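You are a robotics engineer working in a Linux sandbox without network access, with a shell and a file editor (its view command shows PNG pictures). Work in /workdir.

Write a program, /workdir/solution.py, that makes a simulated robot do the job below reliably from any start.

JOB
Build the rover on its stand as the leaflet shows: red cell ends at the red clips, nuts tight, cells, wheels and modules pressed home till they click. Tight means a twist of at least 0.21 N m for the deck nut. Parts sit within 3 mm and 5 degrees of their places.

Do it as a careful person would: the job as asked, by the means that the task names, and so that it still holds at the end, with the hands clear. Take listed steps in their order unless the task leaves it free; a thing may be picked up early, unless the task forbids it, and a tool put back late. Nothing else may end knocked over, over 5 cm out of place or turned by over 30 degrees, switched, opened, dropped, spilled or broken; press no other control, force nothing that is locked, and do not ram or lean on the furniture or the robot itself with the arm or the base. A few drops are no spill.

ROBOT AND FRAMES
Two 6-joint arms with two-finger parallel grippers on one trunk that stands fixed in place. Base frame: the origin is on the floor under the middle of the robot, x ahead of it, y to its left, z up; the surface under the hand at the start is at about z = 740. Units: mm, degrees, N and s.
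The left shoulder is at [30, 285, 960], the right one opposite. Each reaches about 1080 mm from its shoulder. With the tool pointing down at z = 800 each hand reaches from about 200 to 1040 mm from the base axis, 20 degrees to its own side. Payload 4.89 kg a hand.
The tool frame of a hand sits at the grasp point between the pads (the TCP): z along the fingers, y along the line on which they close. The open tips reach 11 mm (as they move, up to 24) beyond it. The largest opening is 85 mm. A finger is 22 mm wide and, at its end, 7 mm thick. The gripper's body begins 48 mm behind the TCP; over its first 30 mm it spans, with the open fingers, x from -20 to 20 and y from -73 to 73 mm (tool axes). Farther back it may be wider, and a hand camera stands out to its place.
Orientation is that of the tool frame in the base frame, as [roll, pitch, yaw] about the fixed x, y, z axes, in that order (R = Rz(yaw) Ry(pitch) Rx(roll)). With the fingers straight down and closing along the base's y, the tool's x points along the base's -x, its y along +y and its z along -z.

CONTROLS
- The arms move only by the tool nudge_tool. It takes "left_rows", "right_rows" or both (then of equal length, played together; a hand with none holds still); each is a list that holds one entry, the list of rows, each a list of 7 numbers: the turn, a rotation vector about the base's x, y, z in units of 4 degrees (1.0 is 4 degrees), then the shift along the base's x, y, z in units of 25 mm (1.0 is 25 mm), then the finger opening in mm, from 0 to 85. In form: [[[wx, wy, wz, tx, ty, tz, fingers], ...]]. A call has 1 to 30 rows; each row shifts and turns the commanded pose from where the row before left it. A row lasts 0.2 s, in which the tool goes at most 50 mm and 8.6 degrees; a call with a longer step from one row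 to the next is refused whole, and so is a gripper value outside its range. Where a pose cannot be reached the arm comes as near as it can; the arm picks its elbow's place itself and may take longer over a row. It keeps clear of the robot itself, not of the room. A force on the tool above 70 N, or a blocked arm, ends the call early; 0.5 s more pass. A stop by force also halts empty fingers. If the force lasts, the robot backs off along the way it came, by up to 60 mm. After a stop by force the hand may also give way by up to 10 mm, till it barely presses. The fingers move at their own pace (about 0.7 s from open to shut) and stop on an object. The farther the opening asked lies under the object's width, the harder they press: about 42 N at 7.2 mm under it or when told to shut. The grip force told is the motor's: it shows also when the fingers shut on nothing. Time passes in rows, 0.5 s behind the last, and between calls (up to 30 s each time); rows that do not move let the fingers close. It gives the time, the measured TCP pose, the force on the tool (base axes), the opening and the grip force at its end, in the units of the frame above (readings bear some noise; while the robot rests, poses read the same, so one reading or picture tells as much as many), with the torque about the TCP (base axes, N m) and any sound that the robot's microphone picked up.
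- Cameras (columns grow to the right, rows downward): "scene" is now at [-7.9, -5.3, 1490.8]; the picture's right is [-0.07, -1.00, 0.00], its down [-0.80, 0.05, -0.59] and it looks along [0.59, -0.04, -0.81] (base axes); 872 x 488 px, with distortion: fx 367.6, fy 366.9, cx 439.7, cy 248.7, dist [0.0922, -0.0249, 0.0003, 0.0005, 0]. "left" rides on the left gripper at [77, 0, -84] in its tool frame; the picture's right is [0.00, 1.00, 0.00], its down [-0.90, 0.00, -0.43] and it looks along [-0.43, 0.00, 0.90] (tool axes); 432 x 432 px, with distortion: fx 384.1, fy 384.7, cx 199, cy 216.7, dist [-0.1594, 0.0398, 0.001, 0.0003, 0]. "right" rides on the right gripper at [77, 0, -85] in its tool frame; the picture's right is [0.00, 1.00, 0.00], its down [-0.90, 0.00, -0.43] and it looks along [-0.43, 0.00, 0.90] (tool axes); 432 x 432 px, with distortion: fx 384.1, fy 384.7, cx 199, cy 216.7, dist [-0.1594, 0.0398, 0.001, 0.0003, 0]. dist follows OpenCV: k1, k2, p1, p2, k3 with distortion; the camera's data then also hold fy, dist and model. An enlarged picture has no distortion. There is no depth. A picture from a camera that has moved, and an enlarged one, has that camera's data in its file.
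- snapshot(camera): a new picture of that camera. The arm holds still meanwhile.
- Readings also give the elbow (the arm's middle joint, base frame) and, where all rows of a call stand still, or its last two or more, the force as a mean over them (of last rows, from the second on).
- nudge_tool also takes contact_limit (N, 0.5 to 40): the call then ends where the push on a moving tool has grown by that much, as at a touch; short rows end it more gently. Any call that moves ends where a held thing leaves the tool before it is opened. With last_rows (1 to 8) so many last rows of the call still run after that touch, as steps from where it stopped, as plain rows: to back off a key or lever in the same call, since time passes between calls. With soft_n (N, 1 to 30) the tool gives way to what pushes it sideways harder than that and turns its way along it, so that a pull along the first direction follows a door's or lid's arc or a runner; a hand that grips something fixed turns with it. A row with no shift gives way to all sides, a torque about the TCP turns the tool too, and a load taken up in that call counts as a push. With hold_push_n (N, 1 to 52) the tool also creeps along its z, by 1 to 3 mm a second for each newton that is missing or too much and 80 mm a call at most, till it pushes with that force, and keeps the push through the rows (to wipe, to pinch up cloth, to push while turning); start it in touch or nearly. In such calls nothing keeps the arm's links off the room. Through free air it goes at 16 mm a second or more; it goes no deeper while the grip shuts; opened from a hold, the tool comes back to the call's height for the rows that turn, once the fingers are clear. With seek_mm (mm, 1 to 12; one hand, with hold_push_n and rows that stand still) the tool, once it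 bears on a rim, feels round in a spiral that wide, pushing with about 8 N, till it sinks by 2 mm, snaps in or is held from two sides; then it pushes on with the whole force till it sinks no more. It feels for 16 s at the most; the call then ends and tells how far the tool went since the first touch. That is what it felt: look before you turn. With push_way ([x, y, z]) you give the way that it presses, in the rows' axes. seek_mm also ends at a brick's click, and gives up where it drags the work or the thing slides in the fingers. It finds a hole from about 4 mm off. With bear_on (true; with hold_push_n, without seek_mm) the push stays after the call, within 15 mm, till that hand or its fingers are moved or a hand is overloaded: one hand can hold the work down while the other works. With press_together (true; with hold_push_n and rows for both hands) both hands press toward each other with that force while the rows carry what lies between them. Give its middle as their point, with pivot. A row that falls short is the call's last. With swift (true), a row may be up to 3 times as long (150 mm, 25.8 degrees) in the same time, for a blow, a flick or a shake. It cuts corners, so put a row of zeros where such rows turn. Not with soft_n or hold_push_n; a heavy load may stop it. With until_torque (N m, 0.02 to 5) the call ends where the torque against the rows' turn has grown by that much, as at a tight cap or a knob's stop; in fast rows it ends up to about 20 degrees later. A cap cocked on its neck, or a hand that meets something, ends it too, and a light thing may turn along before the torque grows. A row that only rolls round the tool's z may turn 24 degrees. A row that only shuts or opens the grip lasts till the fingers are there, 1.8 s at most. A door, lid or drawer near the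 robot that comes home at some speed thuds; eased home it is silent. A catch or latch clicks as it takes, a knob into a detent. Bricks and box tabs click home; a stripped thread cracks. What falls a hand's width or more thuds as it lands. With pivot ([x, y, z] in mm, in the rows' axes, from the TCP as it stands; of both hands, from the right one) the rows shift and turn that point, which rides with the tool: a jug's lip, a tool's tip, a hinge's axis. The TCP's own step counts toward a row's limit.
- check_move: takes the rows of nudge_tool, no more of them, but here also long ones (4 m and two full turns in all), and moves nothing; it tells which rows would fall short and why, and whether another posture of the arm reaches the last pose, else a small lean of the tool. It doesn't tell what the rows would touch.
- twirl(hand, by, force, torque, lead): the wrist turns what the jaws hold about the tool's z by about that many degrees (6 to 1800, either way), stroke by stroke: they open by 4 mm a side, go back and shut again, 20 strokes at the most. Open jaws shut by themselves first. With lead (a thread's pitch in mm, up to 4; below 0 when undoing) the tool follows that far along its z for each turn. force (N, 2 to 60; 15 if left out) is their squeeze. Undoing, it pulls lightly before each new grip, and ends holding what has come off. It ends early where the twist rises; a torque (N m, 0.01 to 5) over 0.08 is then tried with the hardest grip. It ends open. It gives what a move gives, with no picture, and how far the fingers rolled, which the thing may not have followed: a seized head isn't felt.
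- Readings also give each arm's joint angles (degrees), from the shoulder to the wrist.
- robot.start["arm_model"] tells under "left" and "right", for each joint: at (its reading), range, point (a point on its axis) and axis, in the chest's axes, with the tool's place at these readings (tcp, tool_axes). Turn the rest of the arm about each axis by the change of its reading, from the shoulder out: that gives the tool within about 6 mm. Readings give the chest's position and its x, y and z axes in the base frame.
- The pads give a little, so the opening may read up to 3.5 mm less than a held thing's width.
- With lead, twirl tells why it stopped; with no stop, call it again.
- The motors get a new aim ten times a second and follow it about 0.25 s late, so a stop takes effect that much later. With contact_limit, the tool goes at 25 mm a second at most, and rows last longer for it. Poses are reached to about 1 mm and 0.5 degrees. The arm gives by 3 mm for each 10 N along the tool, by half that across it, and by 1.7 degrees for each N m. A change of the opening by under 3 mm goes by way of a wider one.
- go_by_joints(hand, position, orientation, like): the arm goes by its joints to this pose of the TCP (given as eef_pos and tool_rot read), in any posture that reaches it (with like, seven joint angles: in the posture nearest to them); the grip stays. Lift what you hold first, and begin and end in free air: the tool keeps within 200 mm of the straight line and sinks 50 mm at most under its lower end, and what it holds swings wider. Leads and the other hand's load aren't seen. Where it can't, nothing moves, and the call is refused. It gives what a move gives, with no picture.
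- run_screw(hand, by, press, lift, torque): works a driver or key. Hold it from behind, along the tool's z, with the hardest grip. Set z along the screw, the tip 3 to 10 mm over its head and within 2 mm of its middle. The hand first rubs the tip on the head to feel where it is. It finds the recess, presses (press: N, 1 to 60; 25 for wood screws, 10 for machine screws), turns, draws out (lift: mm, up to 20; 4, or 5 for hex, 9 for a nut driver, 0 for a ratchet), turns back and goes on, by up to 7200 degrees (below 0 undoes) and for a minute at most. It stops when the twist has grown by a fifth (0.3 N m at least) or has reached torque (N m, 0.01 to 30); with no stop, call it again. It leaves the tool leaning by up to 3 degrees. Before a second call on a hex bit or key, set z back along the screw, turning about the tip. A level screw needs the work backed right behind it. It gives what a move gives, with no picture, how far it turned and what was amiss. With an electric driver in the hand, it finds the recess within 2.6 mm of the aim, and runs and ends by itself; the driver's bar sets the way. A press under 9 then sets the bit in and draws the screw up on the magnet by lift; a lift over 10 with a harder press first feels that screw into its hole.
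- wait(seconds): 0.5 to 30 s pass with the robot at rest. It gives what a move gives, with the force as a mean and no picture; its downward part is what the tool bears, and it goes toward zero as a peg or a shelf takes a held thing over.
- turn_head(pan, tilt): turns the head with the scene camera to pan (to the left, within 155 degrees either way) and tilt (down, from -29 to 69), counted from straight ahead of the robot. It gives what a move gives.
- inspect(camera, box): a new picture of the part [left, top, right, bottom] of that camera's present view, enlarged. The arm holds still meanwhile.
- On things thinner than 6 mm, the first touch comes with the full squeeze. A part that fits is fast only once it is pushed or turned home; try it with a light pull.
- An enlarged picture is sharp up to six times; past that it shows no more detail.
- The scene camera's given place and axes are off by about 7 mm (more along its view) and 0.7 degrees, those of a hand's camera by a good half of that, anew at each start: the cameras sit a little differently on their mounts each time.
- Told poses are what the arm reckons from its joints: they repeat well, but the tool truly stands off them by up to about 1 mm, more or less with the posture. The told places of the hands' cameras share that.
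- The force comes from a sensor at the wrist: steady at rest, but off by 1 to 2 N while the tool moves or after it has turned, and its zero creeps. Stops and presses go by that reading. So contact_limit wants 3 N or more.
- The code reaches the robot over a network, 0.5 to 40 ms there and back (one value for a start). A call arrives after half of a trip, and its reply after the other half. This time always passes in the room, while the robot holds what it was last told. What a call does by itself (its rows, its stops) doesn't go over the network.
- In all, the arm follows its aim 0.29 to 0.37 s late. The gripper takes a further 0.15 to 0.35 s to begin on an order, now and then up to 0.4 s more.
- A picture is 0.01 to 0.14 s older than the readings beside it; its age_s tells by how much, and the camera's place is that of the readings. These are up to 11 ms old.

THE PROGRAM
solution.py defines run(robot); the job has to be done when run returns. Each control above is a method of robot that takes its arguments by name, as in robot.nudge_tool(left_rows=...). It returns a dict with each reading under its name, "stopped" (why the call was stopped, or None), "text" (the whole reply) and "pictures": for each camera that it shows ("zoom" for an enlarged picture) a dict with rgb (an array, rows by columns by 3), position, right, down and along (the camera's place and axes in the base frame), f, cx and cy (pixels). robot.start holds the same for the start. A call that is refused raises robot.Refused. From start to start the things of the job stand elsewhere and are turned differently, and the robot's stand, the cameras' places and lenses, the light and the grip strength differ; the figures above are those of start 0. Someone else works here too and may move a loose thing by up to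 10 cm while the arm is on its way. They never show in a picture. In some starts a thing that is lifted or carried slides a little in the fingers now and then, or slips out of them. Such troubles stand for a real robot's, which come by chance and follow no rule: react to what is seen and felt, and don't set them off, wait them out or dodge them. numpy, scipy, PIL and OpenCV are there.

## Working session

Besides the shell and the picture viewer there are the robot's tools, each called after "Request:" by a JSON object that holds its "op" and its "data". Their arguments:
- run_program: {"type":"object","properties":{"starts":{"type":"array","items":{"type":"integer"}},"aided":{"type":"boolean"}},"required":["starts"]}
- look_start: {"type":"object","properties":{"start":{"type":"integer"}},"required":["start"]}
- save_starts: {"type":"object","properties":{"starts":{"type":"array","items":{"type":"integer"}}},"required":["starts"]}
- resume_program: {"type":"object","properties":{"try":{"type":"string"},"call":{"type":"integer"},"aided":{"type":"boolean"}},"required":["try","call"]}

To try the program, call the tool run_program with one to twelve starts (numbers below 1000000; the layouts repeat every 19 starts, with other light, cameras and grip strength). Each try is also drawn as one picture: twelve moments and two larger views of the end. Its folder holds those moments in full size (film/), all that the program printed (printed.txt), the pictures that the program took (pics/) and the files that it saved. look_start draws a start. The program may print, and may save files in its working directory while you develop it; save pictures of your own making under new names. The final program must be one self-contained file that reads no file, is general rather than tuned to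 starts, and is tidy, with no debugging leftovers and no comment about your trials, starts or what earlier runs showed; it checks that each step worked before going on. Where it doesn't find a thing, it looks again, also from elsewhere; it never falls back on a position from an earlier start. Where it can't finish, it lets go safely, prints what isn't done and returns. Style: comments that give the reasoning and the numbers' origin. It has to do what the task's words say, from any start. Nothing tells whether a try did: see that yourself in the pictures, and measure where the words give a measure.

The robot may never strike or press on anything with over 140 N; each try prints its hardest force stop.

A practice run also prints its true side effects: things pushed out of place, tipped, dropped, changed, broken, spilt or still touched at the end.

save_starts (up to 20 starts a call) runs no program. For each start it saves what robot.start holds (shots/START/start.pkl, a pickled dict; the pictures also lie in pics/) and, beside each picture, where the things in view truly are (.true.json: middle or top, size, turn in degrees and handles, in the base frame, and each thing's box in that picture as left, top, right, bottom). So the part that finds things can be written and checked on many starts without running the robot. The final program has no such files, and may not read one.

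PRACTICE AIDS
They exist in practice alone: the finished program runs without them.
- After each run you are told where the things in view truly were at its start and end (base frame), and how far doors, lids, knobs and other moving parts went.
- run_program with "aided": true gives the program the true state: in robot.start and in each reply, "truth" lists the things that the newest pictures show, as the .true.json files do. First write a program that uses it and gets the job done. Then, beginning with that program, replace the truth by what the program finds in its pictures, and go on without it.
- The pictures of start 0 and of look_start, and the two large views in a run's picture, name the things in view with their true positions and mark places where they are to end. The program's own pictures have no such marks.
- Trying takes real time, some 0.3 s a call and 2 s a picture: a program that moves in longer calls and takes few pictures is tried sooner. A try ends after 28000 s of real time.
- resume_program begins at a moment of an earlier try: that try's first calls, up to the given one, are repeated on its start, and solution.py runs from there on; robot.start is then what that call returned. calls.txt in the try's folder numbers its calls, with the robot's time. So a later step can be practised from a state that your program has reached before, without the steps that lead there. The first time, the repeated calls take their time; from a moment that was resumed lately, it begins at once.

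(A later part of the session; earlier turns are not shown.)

```bash
cd /workdir; sed -n 1,520p solution.py
```

```text
"""Build the rover on its stand, step by step as the leaflet shows.

Every part is modelled as a few boxes and cylinders.  The same models serve to find a part in a
picture, to measure how it sits in the fingers, to choose a grasp that hits nothing and to check
that it is home.  The program first calibrates its cameras on the chassis and finds all parts.  Then,
part by part, it looks again, grasps, brings the part in by touch and checks it by its click, by a
touch or by a look.  A part that slips or is moved is sought anew.

Lengths are in mm, angles in degrees, forces in N; poses are 4 x 4 matrices.
"""
import copy
import functools
import itertools

import cv2
import numpy as np
from scipy import fft
from scipy.spatial.transform import Rotation


# ---------------------------------------------------------------------------------- geometry

EX, EY, EZ = np.eye(3)


def unit(v):
    return v / np.maximum(np.linalg.norm(v, axis=-1, keepdims=True), 1e-12)


def turn(vector):
    """The rotation matrix of a rotation vector in degrees."""
    return cv2.Rodrigues(np.radians(np.asarray(vector, float)))[0]


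def turn_vector(rotation):
    return Rotation.from_matrix(rotation).as_rotvec(degrees=True)


def angle_between(a, b):
    return float(np.degrees(np.arctan2(np.linalg.norm(np.cross(a, b)), np.dot(a, b))))


def swing(a, b):
    """The shortest rotation that takes direction a to direction b."""
    return turn(unit(np.cross(a, b)) * angle_between(a, b))


def frame(place=(0, 0, 0), rotation=np.eye(3)):
    pose = np.eye(4)
    pose[:3, :3], pose[:3, 3] = rotation, place
    return pose


def inverse(pose):
    return frame(-pose[:3, :3].T @ pose[:3, 3], pose[:3, :3].T)


def apply(pose, points):
    points = np.asarray(points, float)
    return (pose[:3, :3] @ points.reshape(-1, 3).T + pose[:3, 3:]).T.reshape(points.shape)


def shifted(pose, shift):
    return frame(pose[:3, 3] + shift, pose[:3, :3])


def twisted(pose, twist):
    """The pose turned about its own origin and shifted; twist = (turn, shift) in its own axes."""
    return pose @ frame(twist[3:], turn(twist[:3]))


def twist_between(a, b):
    step = inverse(a) @ b
    return np.r_[turn_vector(step[:3, :3]), step[:3, 3]]


def ramp(x, low, high):
    """0 at low, 1 at high, straight in between (high may be the smaller one)."""
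    return np.clip((x - low) / (high - low), 0, 1)


# Paints.  METAL mirrors its surroundings and a HOLE shows what lies behind, so neither has a
# colour of its own; HAND marks the gripper, which only hides things.
(BLUE, RED, ORANGE, YELLOW, GREEN, TEAL, PURPLE, BLACK, WHITE, WOOD,
 METAL, HOLE, HAND, NOTHING) = range(14)


BOX_EDGES = [(axis, np.insert(signs, axis, 0)) for axis in range(3) for signs in itertools.product((-1, 1), (-1, 1))]


class Solid:
    """A union of painted boxes and cylinders (a cylinder's axis is its own z)."""

    def __init__(self, poses, halves, rounds, paints):
        self.poses, self.halves = np.array(poses, float), np.array(halves, float)
        self.rounds, self.paints = np.array(rounds, bool), np.array(paints, int)

    def __add__(self, other):
        if not isinstance(other, Solid):                # the zero of an empty sum
            return self
        return Solid(*(np.concatenate([a, b]) for a, b in zip(self.columns(), other.columns())))

    __radd__ = __add__

    def __len__(self):
        return len(self.paints)

    def columns(self):
        return self.poses, self.halves, self.rounds, self.paints

    def at(self, pose):
        return Solid(pose @ self.poses, self.halves, self.rounds, self.paints)

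    def only(self, keep):
        return Solid(*(column[keep] for column in self.columns()))

    def local(self, vectors):
        """These vectors in each piece's own axes: an array of pieces x 3 x vectors."""
        axes = self.poses[:, :3, :3].transpose(0, 2, 1).reshape(-1, 3)
        return (np.float32(axes) @ np.float32(vectors).T).reshape(len(self), 3, len(vectors))

    def centres(self, origin):
        """Where each piece lies as seen from the origin, in its own axes."""
        return np.float32(self.poses[:, :3, :3].transpose(0, 2, 1) @ (self.poses[:, :3, 3] - origin)[..., None])

    def distances(self, points):
        """Signed distance of each point (columns) from each piece (rows)."""
        local, r = self.local(points) - self.centres(0), self.rounds
        local[r, 0] = np.sqrt(local[r, 0] ** 2 + local[r, 1] ** 2)
        out = np.abs(local) - np.float32(self.halves)[..., None]
        out[r, 1] = -1e3
        return np.sqrt((np.maximum(out, 0) ** 2).sum(1)) + np.minimum(out.max(1), 0)

    def near(self, point, reach):
        return self.only(self.distances(np.array([point], float))[:, 0] < reach)

    def cast(self, eye, rays):
        """For each unit ray from the eye: how far it gets, and the piece it hits (-1: none)."""
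        centre, way, r = self.centres(eye), self.local(rays), self.rounds
        way[np.abs(way) < 1e-7] = 1e-7
        halves = np.float32(self.halves)[..., None]
        middle, half = centre / way, halves / np.abs(way)       # where it is between each pair of faces
        (cx, cy), (wx, wy) = centre[r, :2].transpose(1, 0, 2), way[r, :2].transpose(1, 0, 2)
        square = wx * wx + wy * wy
        chord = (halves[r, 0] ** 2 - (cx * wy - cy * wx) ** 2 / square) / square
        middle[r, 0] = middle[r, 1] = (cx * wx + cy * wy) / square
        half[r, 0] = half[r, 1] = np.sign(chord) * np.sqrt(np.abs(chord))
        enter, leave = (middle - half).max(1), (middle + half).min(1)
        enter[(enter >= leave) | (enter < 0)] = np.inf
        depth = enter.min(0)
        return depth, np.where(np.isfinite(depth), (enter == depth).argmax(0), -1)

    def edges(self, eye, gap):
        """Points a gap apart on all edges and outlines, their tangents and their pieces."""
        found = []
        for k, (pose, half, is_round, _) in enumerate(zip(*self.columns())):
            lines = []
            if is_round:
                angles = np.linspace(0, 2 * np.pi, max(12, int(2 * np.pi * half[0] / gap)), False)
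                ring = np.stack([np.cos(angles), np.sin(angles), 0 * angles], 1)
                view = apply(inverse(pose), eye)
                for end in (-1, 1) if half[2] > 0.2 else (1,):
                    found.append((pose, k, ring * half[0] + EZ * end * half[2], ring[:, [1, 0, 2]] * (-1, 1, 0)))
                if np.hypot(*view[:2]) > half[0]:
                    for side in (-1, 1):
                        a = np.arctan2(view[1], view[0]) + side * np.arccos(half[0] / np.hypot(*view[:2]))
                        lines.append((2, half[0] * np.array([np.cos(a), np.sin(a), 0])))
            else:
                lines = [(axis, half * signs) for axis, signs in BOX_EDGES]
            for axis, middle in lines:
                length = 2 * half[axis] - 1.4           # corners are rounded, so stay off them
                if length > 0:
                    count = int(length / gap) + 1
                    along = (np.arange(count) + 0.5 - count / 2) * length / count
                    way = np.tile(np.eye(3)[axis], (count, 1))
                    found.append((pose, k, middle + along[:, None] * way, way))
        return (np.concatenate([apply(pose, p) for pose, _, p, _ in found]),
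                np.concatenate([t @ pose[:3, :3].T for pose, _, _, t in found]),
                np.concatenate([np.full(len(p), k) for _, k, p, _ in found]))

    def skin(self, gap):
        """Points about a gap apart all over the surface."""
        found = []
        for pose, half, is_round, _ in zip(*self.columns()):
            grid = np.stack(np.meshgrid(*(np.linspace(-1, 1, int(2 * h / gap) + 2) for h in half)), -1)
            grid = grid[np.abs(grid).max(-1) == 1]
            if is_round:
                grid[:, :2] = unit(grid[:, :2]) * np.abs(grid[:, :2]).max(1, keepdims=True)
            found.append(apply(pose, grid * half))
        points = np.concatenate(found)
        return points[self.distances(points).min(0) > -0.5]


def box(x, y, z, paint):
    """A box from its three ranges; a single number stands for a range about zero."""
    low, high = np.array([(-r, r) if np.isscalar(r) else sorted(r) for r in (x, y, z)], float).T
    return Solid([frame((low + high) / 2)], [(high - low) / 2], [False], [paint])


def rod(start, end, radius, paint):
    start, end = np.array(start, float), np.array(end, float)
    way = unit(end - start)
    rotation = swing(EZ, way if way[2] >= 0 else -way)
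    return Solid([frame((start + end) / 2, rotation)],
                 [(radius, radius, np.linalg.norm(end - start) / 2)], [True], [paint])


def post(z, radius, paint, x=0, y=0):
    return rod((x, y, z[0]), (x, y, z[1]), radius, paint)


# ------------------------------------------------------------------------------------ the kit
# All sizes were measured on the kit itself.  The rover's frame has its origin on top of the
# chassis plate, midway between the studs, with x to the rear and y to the left.  A part's own
# frame has the rover's axes once it is fitted.

MAT_Z, TABLE_Z = -31, -41
PLATE_HEIGHT = 740 - TABLE_Z        # first guess, from the table's height; a touch settles it
STUD_X, CELL_X, POCKET_Y = 66, 22, 31.3
STUD_TOP, DECK_Z, DECK_TOP = 44, 20, 26
WALL = 9.8                          # the height of a pocket's walls, but for the low one under the shaft


def chassis_model():
    model = (box((-84, 95), 55, (-5, 0), BLUE) + box((-115, -84), 39.5, (-5, 0), BLUE)
             + box((-108.2, -102.2), 12, (0, 6.3), BLACK))
    for a, b in itertools.product((-1, 1), (-1, 1)):
        if a > 0:                                       # the nose's slanted sides
            model += box(17, (0, -b * 13), (-5, 0), BLUE).at(frame((-99.3, b * 47.4, 0), turn(EZ * b * 26)))
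        model += box((a * CELL_X - 8.8, a * CELL_X + 8.8), (b * 33.4, b * 37), (0, 12.5), RED if b < 0 else BLACK)
        pocket = box(10.4, (-b * 21.2, -b * 18.4), (0, WALL), BLUE) + box(10.4, (b * 18.4, b * 21.2), (0, 5.8), BLUE)
        for c in (-1, 1):
            model += box((a * CELL_X + c * 9.6, a * CELL_X + c * 12.4), (b * 20.1, b * 25.9), (0, 8.5), BLACK)
            pocket += box((c * 10.4, c * 13.2), 21.2, (0, WALL), BLUE)
        model += pocket.at(frame((a * STUD_X, b * POCKET_Y, 0)))
    for x in (-STUD_X, STUD_X):
        model += post((0, 20.5), 4, BLUE, x) + post((20.5, STUD_TOP - 1), 4, WHITE, x)
    return model


CHASSIS = chassis_model()
STAND = (box((-121, 101), 30, (MAT_Z, -5), WOOD) + box(20, 61.5, (MAT_Z, -5), WOOD)
         + box((-121, -115.5), 30, (-5, -1), WOOD) + box((95.5, 101), 30, (-5, -1), WOOD)
         + box(20, (55.5, 61.5), (-5, -1), WOOD) + box(20, (-61.5, -55.5), (-5, -1), WOOD))
# The mat is a loose board that carries the stand, and wooden strips for the cells and the deck.
# Walls and a shelf close in the table behind and at both ends.
MAT = box((-200, 160), 430, (TABLE_Z, MAT_Z), NOTHING)
FLOOR = (box(900, 1200, (TABLE_Z - 30, TABLE_Z), NOTHING) + MAT + box((500, 900), 1200, 2000, NOTHING)
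         + sum(box(900, (side * 740, side * 1200), 2000, NOTHING) for side in (1, -1))
         + sum(box((x - 1.5, x + 1.5), (160, 200), (MAT_Z, MAT_Z + 3), WOOD) for x in (41, 59, 96, 114))
         + sum(box((68, 132), (y - 4, y + 4), (MAT_Z, MAT_Z + 8), WOOD) for y in (-235, -305)))
# The leaflet is an A3 board that leans back; its frame's origin is the middle of its foot.
LEAFLET = box((0, 5), 211, (0, 300), WHITE)
LEAFLET_LEAN, LEAFLET_COLUMNS, LEAFLET_ROWS = 30, (-202, -101, 0, 101, 202), (5, 95, 184.5, 272.5)


def spins(axis, count):
    return [frame(rotation=turn(axis * 360 * k / count)) for k in range(count)]


def both_ends(z, radius, paint):
    return post((z - 0.02, z), radius, paint) + post((-z, 0.02 - z), radius, paint)


class Kind:
    """One kind of part.

    key is the paint that gives it away.  ups are its axes that may point up as it lies, the
    usual one first.  axis is the one it is round about, if any, and twins are the turns that
    leave it unchanged.  Each grip is (point, closing direction, width, and the most and the least
    that the fingertips may reach past the point), the best grip first.
    """

    def __init__(self, name, count, solid, key, ups, grips, axis=None, twins=(np.eye(4),)):
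        self.name, self.count, self.solid, self.key = name, count, solid, key
        self.ups, self.grips, self.axis, self.twins = ups, grips, axis, np.array(twins)
        self.paints = np.unique(np.where(solid.paints == METAL, WHITE, solid.paints))
        self.ends_differ = len(twins) < 48
        self.skin = solid.skin(3)
        self.middle = (self.skin.min(0) + self.skin.max(0)) / 2
        self.radius = np.linalg.norm(self.skin - self.middle, axis=1).max()

    def resting(self, up, yaw, spot):
        """The pose with that axis up, its middle over the spot and its lowest point level with it."""
        rotation = turn(EZ * yaw) @ (swing(up, EZ) if up[2] > -1 else turn(EX * 180))
        middle = rotation @ self.middle
        return frame(spot - np.array([middle[0], middle[1], (self.skin @ rotation[2]).min()]), rotation)


FLIPS = spins(EX, 2)
SPACER = Kind('spacer', 2, post((-9.95, 9.95), 8, WHITE) + both_ends(10, 4.4, HOLE), WHITE, (EZ, EX),
              [((0, 0, 5), EY, 16, 6, 3), ((0, 0, 0), EY, 16, 6, 2), ((0, 0, 0), EZ, 20, 6, 3)], EZ,
              [s @ f for f in FLIPS for s in spins(EZ, 24)])
NUT = Kind('nut', 2, post((-6.9, 6.9), 13.8, METAL) + both_ends(6.95, 13.8, WHITE) + both_ends(7, 4.35, HOLE),
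           WHITE, (EZ, EX), [((0, 0, 2), EY, 28, 4, 0)], EZ, [s @ f for f in FLIPS for s in spins(EZ, 24)])
WHEEL = Kind('wheel', 4, post((-7, 7), 27.7, BLACK) + post((-7.9, 7.9), 24, BLACK)
             + both_ends(7.95, 20.3, WHITE) + both_ends(8, 3.2, HOLE), BLACK, (EZ, EX),
             [((0, 0, 0), EY, 56, 6, 0)], EZ, [s @ f for f in FLIPS for s in spins(EZ, 24)])
CELL = Kind('cell', 2, rod((0, -20, 0), (0, 32.2, 0), 9, GREEN) + rod((0, -32.2, 0), (0, -20, 0), 9, RED),
            GREEN, (EZ,), [((0, y, 0), EX, 18, 6, 3) for y in (0, 7, -7, 20, -20)] + [((0, 0, 0), EY, 65, 6, 0)], EY, spins(EY, 24))
MOTOR = Kind('motor', 4, box(10, (-3, 18), 10, YELLOW) + box(9.5, (-18, -3), 9.5, METAL)
             + rod((0, 18, 0), (0, 39, 0), 2.9, METAL), YELLOW, (EZ, EY),
             [((0, 2, 4), EX, 20, 7, 2), ((0, 2, 4), EX, 20, 0, 0)], twins=spins(EY, 4))
LINE = Kind('line sensor', 1, box(7.5, 28, (0, 10.7), RED)
            + sum(box((-8.4, -3), (y - 3, y + 3), (2.5, 11.4), BLACK) for y in (-20, 0, 20)),
            RED, (EZ, EX, -EX, -EZ), [((0, 0, 6), EY, 56, 3, 0)] + [((0, y, 6), EX, 16, 3, 0) for y in (0, 18, -18)])
DECK = Kind('deck', 1, box(103, 27, (0, 5.6), ORANGE) + box((-97, -91), 9, (5.6, 12.2), BLACK)
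            + box(16, 2.9, (5.6, 12.2), BLACK) + post((5.6, 12.2), 4, BLACK, 94)
            + sum(post((5.6, 5.65), 4.5, HOLE, x) for x in (-STUD_X, STUD_X)), ORANGE, (EZ,),
            [((x, 0, 3), EY, 54, 6, 1) for x in (0, 30, -30, 60, -60)])
BOARD = Kind('controller', 1, box(27.8, 21.8, (11, 13.5), GREEN) + box(21, 13, (0, 11), BLACK)
             + box(24, (16.2, 21.8), (13.5, 21), BLACK) + box(24, (-21.8, -16.2), (13.5, 21), BLACK)
             + box((-4, 12), 8, (13.5, 16), BLACK) + box((17.2, 28), 6.9, (13.5, 20), METAL)
             + box((17.2, 28), 6.9, (20, 20.05), WHITE) + post((13.5, 17.5), 3.5, RED, -17.8),
             GREEN, (EZ, -EZ, EY, -EY), [((0, 0, 15), EY, 44, 8, 2), ((0, 0, 13), EX, 56, 6, 2)])
SONAR = Kind('sonar', 1, box((1, 5), 22.8, (11.5, 33.8), TEAL) + box(7.3, 15.9, (0, 10.7), BLACK)
             + sum(rod((-7.8, y, 23), (1, y, 23), 7.8, METAL) + rod((-7.85, y, 23), (-7.8, y, 23), 6.7, BLACK)
                   for y in (-13, 13)),
             TEAL, (EZ, -EX, EX), [((3, 0, 23), EY, 46, 8, 2), ((-1.4, 0, 23), EX, 13, 6, 2)])
BEACON = Kind('beacon', 1, post((0, 7.4), 7.8, BLACK) + post((7.4, 22), 8, PURPLE) + post((22, 24.3), 7.2, PURPLE)
              + post((24.3, 25.6), 5, PURPLE), PURPLE, (EZ, EX), [((0, 0, 14), EY, 16, 8, 2), ((0, 0, 12.8), EZ, 26, 6, 3)],
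              EZ, spins(EZ, 24))
PLATE = Kind('chassis', 1, CHASSIS, BLUE, (EZ,), [])
# Parts with a telling colour come first: once found, they can't be taken for a plain one.
KINDS = (DECK, MOTOR, CELL, BOARD, LINE, SONAR, BEACON, WHEEL, NUT, SPACER)


def fingertip(width):
    """How far the tips reach past the TCP: they swing on 57.5 mm links, 11 mm when wide open."""
    return np.sqrt(57.5 ** 2 - (width / 2 - 5.7) ** 2) - 33.2


def fingers(width):
    """The two fingers in the tool's frame; the first two pieces are their pads."""
    half, tip = width / 2, fingertip(width)

    def link(a, b, across):
        a, b = np.array([0, *a]), np.array([0, *b])
        return box(across, 6, np.linalg.norm(b - a) / 2 + 3, HAND).at(frame((a + b) / 2, swing(EZ, b - a)))

    pad = box(11, (half, half + 7.5), (tip - 37.5, tip), HAND)
    back = box(8.5, (half + 7.5, half + 13), (tip - 40, tip - 6), HAND)
    links = (link((half + 8, tip - 42), (half + 25, tip - 51), 14)
             + link((half + 25, tip - 51), (64 + width / 20, -72 - width / 7), 14)
             + link((half + 7, tip - 45), (13, -77), 19.5))
    return sum(piece + piece.at(frame(rotation=turn(EZ * 180))) for piece in (pad, back, links))


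# The gripper's body, the wrist, the camera and the plug opposite it.
PALM = (box(18, 22, (-92, -50), HAND) + box(20, 42, (-92, -68), HAND) + post((-140, -88), 38, HAND)
        + post((-290, -140), 45, HAND) + box((30, 98), 17, (-125, -79), HAND) + box((-56, -30), 19, (-127, -78), HAND))


@functools.lru_cache(None)
def hand_model(width):
    """The whole hand at that opening, as a solid and as points on its surface."""
    solid = fingers(width)
    return solid + PALM, np.concatenate([solid.only(slice(2)).skin(3.7), solid.only(slice(2, None)).skin(7), PALM.skin(16)])


# ------------------------------------------------------------------------------------ vision

MAT_COLOUR = np.array([0.80, 0.92, 1.0])        # the mat's slate blue in neutral light
# Hue, its tolerance and the saturation from which each coloured paint counts.  Sheen pales
# a paint to about half of its saturation; the mat's stays under 0.35.
HUES = {BLUE: (218, 16, 0.40), RED: (358, 12, 0.38), ORANGE: (25, 9, 0.45), YELLOW: (52, 11, 0.40),
        GREEN: (135, 22, 0.28), TEAL: (179, 12, 0.40), PURPLE: (274, 22, 0.28), WOOD: (39, 10, 0.18)}


class View:
    """An undistorted picture with its camera, white-balanced and scaled by the mat's brightness."""

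    def __init__(self, picture, mount=np.eye(4), gains=np.ones(3), hands=None):
        axes = np.array([picture['right'], picture['down'], picture['along']]).T
        self.told = frame(picture['position'], Rotation.from_matrix(axes).as_matrix())
        self.pose = self.told @ mount
        self.f, self.centre = picture['f'], np.array([picture['cx'], picture['cy']])
        self.raw, self.hands = picture['rgb'], hands
        self.size = np.array(self.raw.shape[1::-1])
        self.over_mat, self.glare = np.ones(self.raw.shape[:2], np.float32), False
        self.balance(gains)

    def balance(self, gains):
        self.image = cv2.GaussianBlur(self.raw.astype(np.float32), (0, 0), 0.7) * np.float32(gains / 255)
        self.hsv = cv2.cvtColor(self.image, cv2.COLOR_RGB2HSV)
        self.maps = {}
        hue, saturation, value = self.hsv.transpose(2, 0, 1)
        mat = (np.abs(hue - 203) < 25) & (saturation > 0.1) & (saturation < 0.33) & (value > 0.25)
        self.level = float(np.percentile(value[mat], 60)) if mat.mean() > 0.04 else 0.52

    def lenient(self, light=1.0):
        """The same view for a part that is known to be there and gets that share of the light.

        A flat face that mirrors a lamp loses its colour; a search can't allow for that, a measurement can.
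        """
        view = copy.copy(self)
        view.level, view.maps, view.glare = light * self.level, {}, True
        return view

    @property
    def eye(self):
        return self.pose[:3, 3]

    def project(self, points):
        local = apply(inverse(self.pose), points)
        return local[..., :2] / np.maximum(local[..., 2:], 1) * self.f + self.centre

    def rays(self, pixels):
        plane = (np.asarray(pixels, float) - self.centre) / self.f
        return unit(np.concatenate([plane, np.ones_like(plane[..., :1])], -1)) @ self.pose[:3, :3].T

    def on_level(self, pixels, z):
        rays = self.rays(pixels)
        return self.eye + rays * ((z - self.eye[2]) / np.minimum(rays[..., 2:], -1e-3))

    def inside(self, pixels, margin=0):
        within = (pixels >= margin) & (pixels <= self.size - 1 - margin)
        return within[..., 0] & within[..., 1]

    def scale(self, point):
        """Pixels per mm at that point."""
        return self.f / max(apply(inverse(self.pose), point)[2], 1)

    def fineness(self):
        """Pixels per mm on the mat, in the middle of the picture."""
        return max(0.5, self.scale(self.on_level(self.size / 2, PLATE_HEIGHT + MAT_Z)))

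    def set_mat(self, mat):
        """Note which pixels have the mat behind them, and not the table, which is nearly white."""
        coarse = np.stack(np.meshgrid(*(np.arange(1, n, 3) for n in self.size)), -1)
        local = apply(inverse(mat.poses[0]), self.on_level(coarse, mat.poses[0, 2, 3] + mat.halves[0, 2]))
        within = (np.abs(local[..., :2]) < mat.halves[0, :2] - 2).all(-1)
        self.over_mat = cv2.resize(np.float32(within), tuple(map(int, self.size)))

    def telling(self, paint):
        """For each pixel, 1 if finding that paint there means something: on the table, white has to stand out."""
        if paint != WHITE or self.over_mat.min() == 1:
            return np.ones_like(self.over_mat)
        return np.maximum(self.over_mat, self.oddness())

    def oddness(self):
        """How unlike each pixel is to all that lie 22 mm from it: 1 on a small thing, 0 along an edge."""
        if NOTHING not in self.maps:
            value = cv2.GaussianBlur(self.hsv[..., 2], (0, 0), self.fineness())
            reach, least = int(22 * self.fineness()), np.inf
            padded = np.pad(value, reach, 'edge')
            for angle in np.radians(np.arange(0, 360, 6)):
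                row, column = (reach + round(reach * part) for part in (np.sin(angle), np.cos(angle)))
                least = np.minimum(least, np.abs(padded[row:, column:][:self.size[1], :self.size[0]] - value))
            self.maps[NOTHING] = np.float32(ramp(least / self.level, 0.01, 0.06))
        return self.maps[NOTHING]

    def likeness(self, paint):
        """For each pixel, from 0 to 1, how well it passes for that paint."""
        if paint not in self.maps:
            hue, saturation, value = self.hsv.transpose(2, 0, 1)
            bright = value / self.level
            if paint in HUES:
                middle, tolerance, pale = HUES[paint]
                off = np.abs((hue - middle + 180) % 360 - 180)
                like = (ramp(off, 1.7 * tolerance, tolerance) * ramp(saturation, pale - 0.08, pale + 0.06)
                        * ramp(bright, 0.15, 0.3))
            elif paint == BLACK:
                chroma = saturation * bright
                like = ramp(bright, 0.95, 0.6) * np.maximum(ramp(chroma, 0.2, 0.1), ramp(bright, 0.65, 0.4))
            elif paint == WHITE:
                warm = np.abs(hue - 203) > 45                   # the mat is always bluish
                like = ramp(bright, 0.7, 1.0) * ramp(saturation, np.where(warm, 0.26, 0.17), np.where(warm, 0.16, 0.09))
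            elif paint == HOLE:                                 # darker than what lies within 5 mm
                size = 2 * int(5 * self.fineness()) + 1
                like = ramp(value / np.maximum(cv2.dilate(value, np.ones((size, size))), 0.01), 0.9, 0.65)
            else:
                like = np.full_like(hue, 0.5)
            self.maps[paint] = like.astype(np.float32)
        return self.maps[paint]

    def passing(self, paint):
        """Like likeness, but in a lenient view the paint may also be paled to a tint or a grey."""
        if not self.glare or paint >= WHITE:
            return self.likeness(paint)
        if (paint, WHITE) not in self.maps:
            hue, saturation, value = self.hsv.transpose(2, 0, 1)
            like = 0.45 * ramp(saturation, 0.14, 0.09)
            if paint in HUES:
                middle, tolerance, _ = HUES[paint]
                off = np.abs((hue - middle + 180) % 360 - 180)
                like = np.maximum(like, 0.9 * ramp(off, 1.7 * tolerance, tolerance) * ramp(saturation, 0.06, 0.16))
            self.maps[paint, WHITE] = np.float32(np.maximum(like * ramp(value / self.level, 0.5, 0.8), self.likeness(paint)))
        return self.maps[paint, WHITE]


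def sample(image, pixels):
    pixels = pixels.astype(np.float32)
    return cv2.remap(image, pixels[..., 0], pixels[..., 1], cv2.INTER_LINEAR, borderMode=cv2.BORDER_REPLICATE)


class Outline:
    """The colour borders that a solid should show in a view, and where the picture has them.

    shift is how far (pixels, along normals) each border really lies from where it is expected,
    weight how clear it is, and slope the change of shift per mm that its point moves.
    """

    def __init__(self, view, solid, reach, others=None):
        scale = view.scale(solid.poses[:, :3, 3].mean(0))
        points, tangents, pieces = solid.edges(view.eye, max(1.0, 4 / scale))
        pixels = view.project(points)
        along = unit(view.project(points + 0.1 * tangents) - pixels)
        normals = np.stack([-along[:, 1], along[:, 0]], 1)
        keep = view.inside(pixels, 3)
        scene = sum(s for s in (solid, others, view.hands) if s is not None)
        distance = np.linalg.norm(points - view.eye, axis=1)
        keep[keep] = scene.cast(view.eye, view.rays(pixels[keep]))[0] > distance[keep] - 0.6
        points, pixels, normals, along, pieces = (a[keep] for a in (points, pixels, normals, along, pieces))
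        hits = [scene.cast(view.eye, view.rays(pixels + side * 0.3 * scale * normals))[1] for side in (-1, 1)]
        paints = [np.where(hit < 0, NOTHING, scene.paints[hit]) for hit in hits]
        keep = (((hits[0] == pieces) | (hits[1] == pieces)) & (paints[0] != paints[1])
                & (np.minimum(*paints) < METAL))
        if view.hands is not None:                      # stay well off the fingers' outline
            for side in (-1, 1):
```

```bash
cd /workdir; ls runs; ls runs/021*; cat runs/021*/printed.txt | head -120; tail -30 runs/021*/calls.txt
```

```text
002_start1
003_start1
004_start1
005_start8
006_start8
007_start0
007_start10
007_start11
007_start12
007_start14
007_start17
007_start3
007_start9
008_start5
009_start12
009_start4
009_start5
009_start6
010_start12
010_start4
010_start5
010_start6
011_start19
011_start20
011_start21
011_start22
011_start26
011_start27
011_start28
011_start29
011_start30
011_start33
011_start35
011_start36
012_start32
012_start34
012_start36
012_start37
013_start40
013_start47
013_start52
013_start55
014_start39
014_start45
014_start49
014_start74
015_start37
015_start39
015_start45
015_start74
016_start45
017_start37
017_start39
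017_start45
017_start74
018_start38
018_start46
018_start54
018_start93
019_start117
019_start118
019_start124
019_start127
019_start129
019_start132
019_start133
019_start135
019_start142
019_start144
019_start147
019_start150
020_start135
021_start135
calls.txt
film
film.png
pics
printed.txt
solution.py
down None [601.5, -100.4, 837.4]
601.7 asked 0.3 turned 0.0 torque 0.000 27.5
601.7 asked 0.6 turned 0.4 torque 0.110 27.5
601.7 asked 0.9 turned 0.7 torque 0.110 27.5
601.7 asked 1.2 turned 1.1 torque 0.090 27.5
601.7 asked 1.5 turned 1.5 torque 0.080 27.5
601.7 asked 1.8 turned 1.5 torque 0.060 27.5
601.7 asked 2.1 turned 1.9 torque 0.090 27.5
601.7 asked 2.4 turned 2.3 torque 0.090 27.5
601.7 asked 2.7 turned 2.7 torque 0.080 27.5
601.7 asked 3.0 turned 2.7 torque 0.050 27.5
601.7 asked 3.3 turned 3.2 torque 0.050 27.5
601.7 asked 3.6 turned 3.6 torque 0.050 27.5
601.7 asked 3.9 turned 3.6 torque 0.050 27.5
601.7 asked 4.2 turned 4.1 torque 0.040 27.2
601.7 asked 4.5 turned 4.5 torque 0.050 27.2
601.7 asked 4.8 turned 4.5 torque 0.050 27.2
601.7 asked 5.1 turned 5.0 torque 0.020 27.2
601.7 asked 5.4 turned 5.5 torque 0.040 27.2
601.7 asked 5.7 turned 5.5 torque 0.040 27.2
601.7 asked 6.0 turned 6.0 torque 0.030 27.2
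601.7 asked 6.3 turned 6.5 torque 0.020 27.2
601.7 asked 6.6 turned 6.5 torque 0.020 27.2
601.7 asked 6.9 turned 7.0 torque 0.010 27.2
601.7 asked 7.2 turned 7.0 torque 0.000 27.2
down None [469.9, -99.7, 837.8]
469.8 asked 0.3 turned 0.3 torque 0.130 26.0
469.8 asked 0.6 turned 0.5 torque 0.110 26.0
469.8 asked 0.9 turned 0.7 torque 0.140 26.0
469.8 asked 1.2 turned 0.9 torque 0.160 26.0
469.8 asked 1.5 turned 1.4 torque 0.190 26.0
469.8 asked 1.8 turned 1.5 torque 0.150 26.0
469.8 asked 2.1 turned 1.7 torque 0.160 26.0
469.8 asked 2.4 turned 2.2 torque 0.240 26.0
476 1284.5 s nudge_tool
477 1285.7 s nudge_tool
478 1286.9 s nudge_tool
479 1288.2 s nudge_tool
480 1289.4 s nudge_tool
481 1290.7 s nudge_tool
482 1291.9 s nudge_tool
483 1293.1 s nudge_tool
484 1294.4 s nudge_tool
485 1295.6 s nudge_tool
486 1296.8 s nudge_tool
487 1298.9 s nudge_tool
488 1302.5 s nudge_tool
489 1304.8 s nudge_tool
490 1306.6 s nudge_tool
491 1307.8 s nudge_tool
492 1311.1 s nudge_tool
493 1313.7 s nudge_tool
494 1315.0 s nudge_tool
495 1316.2 s nudge_tool
496 1317.4 s nudge_tool
497 1318.7 s nudge_tool
498 1319.9 s nudge_tool
499 1321.2 s nudge_tool
500 1322.4 s nudge_tool
501 1323.6 s nudge_tool
502 1325.7 s nudge_tool
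503 1329.1 s nudge_tool
504 1332.7 s nudge_tool
505 1332.8 s snapshot
```

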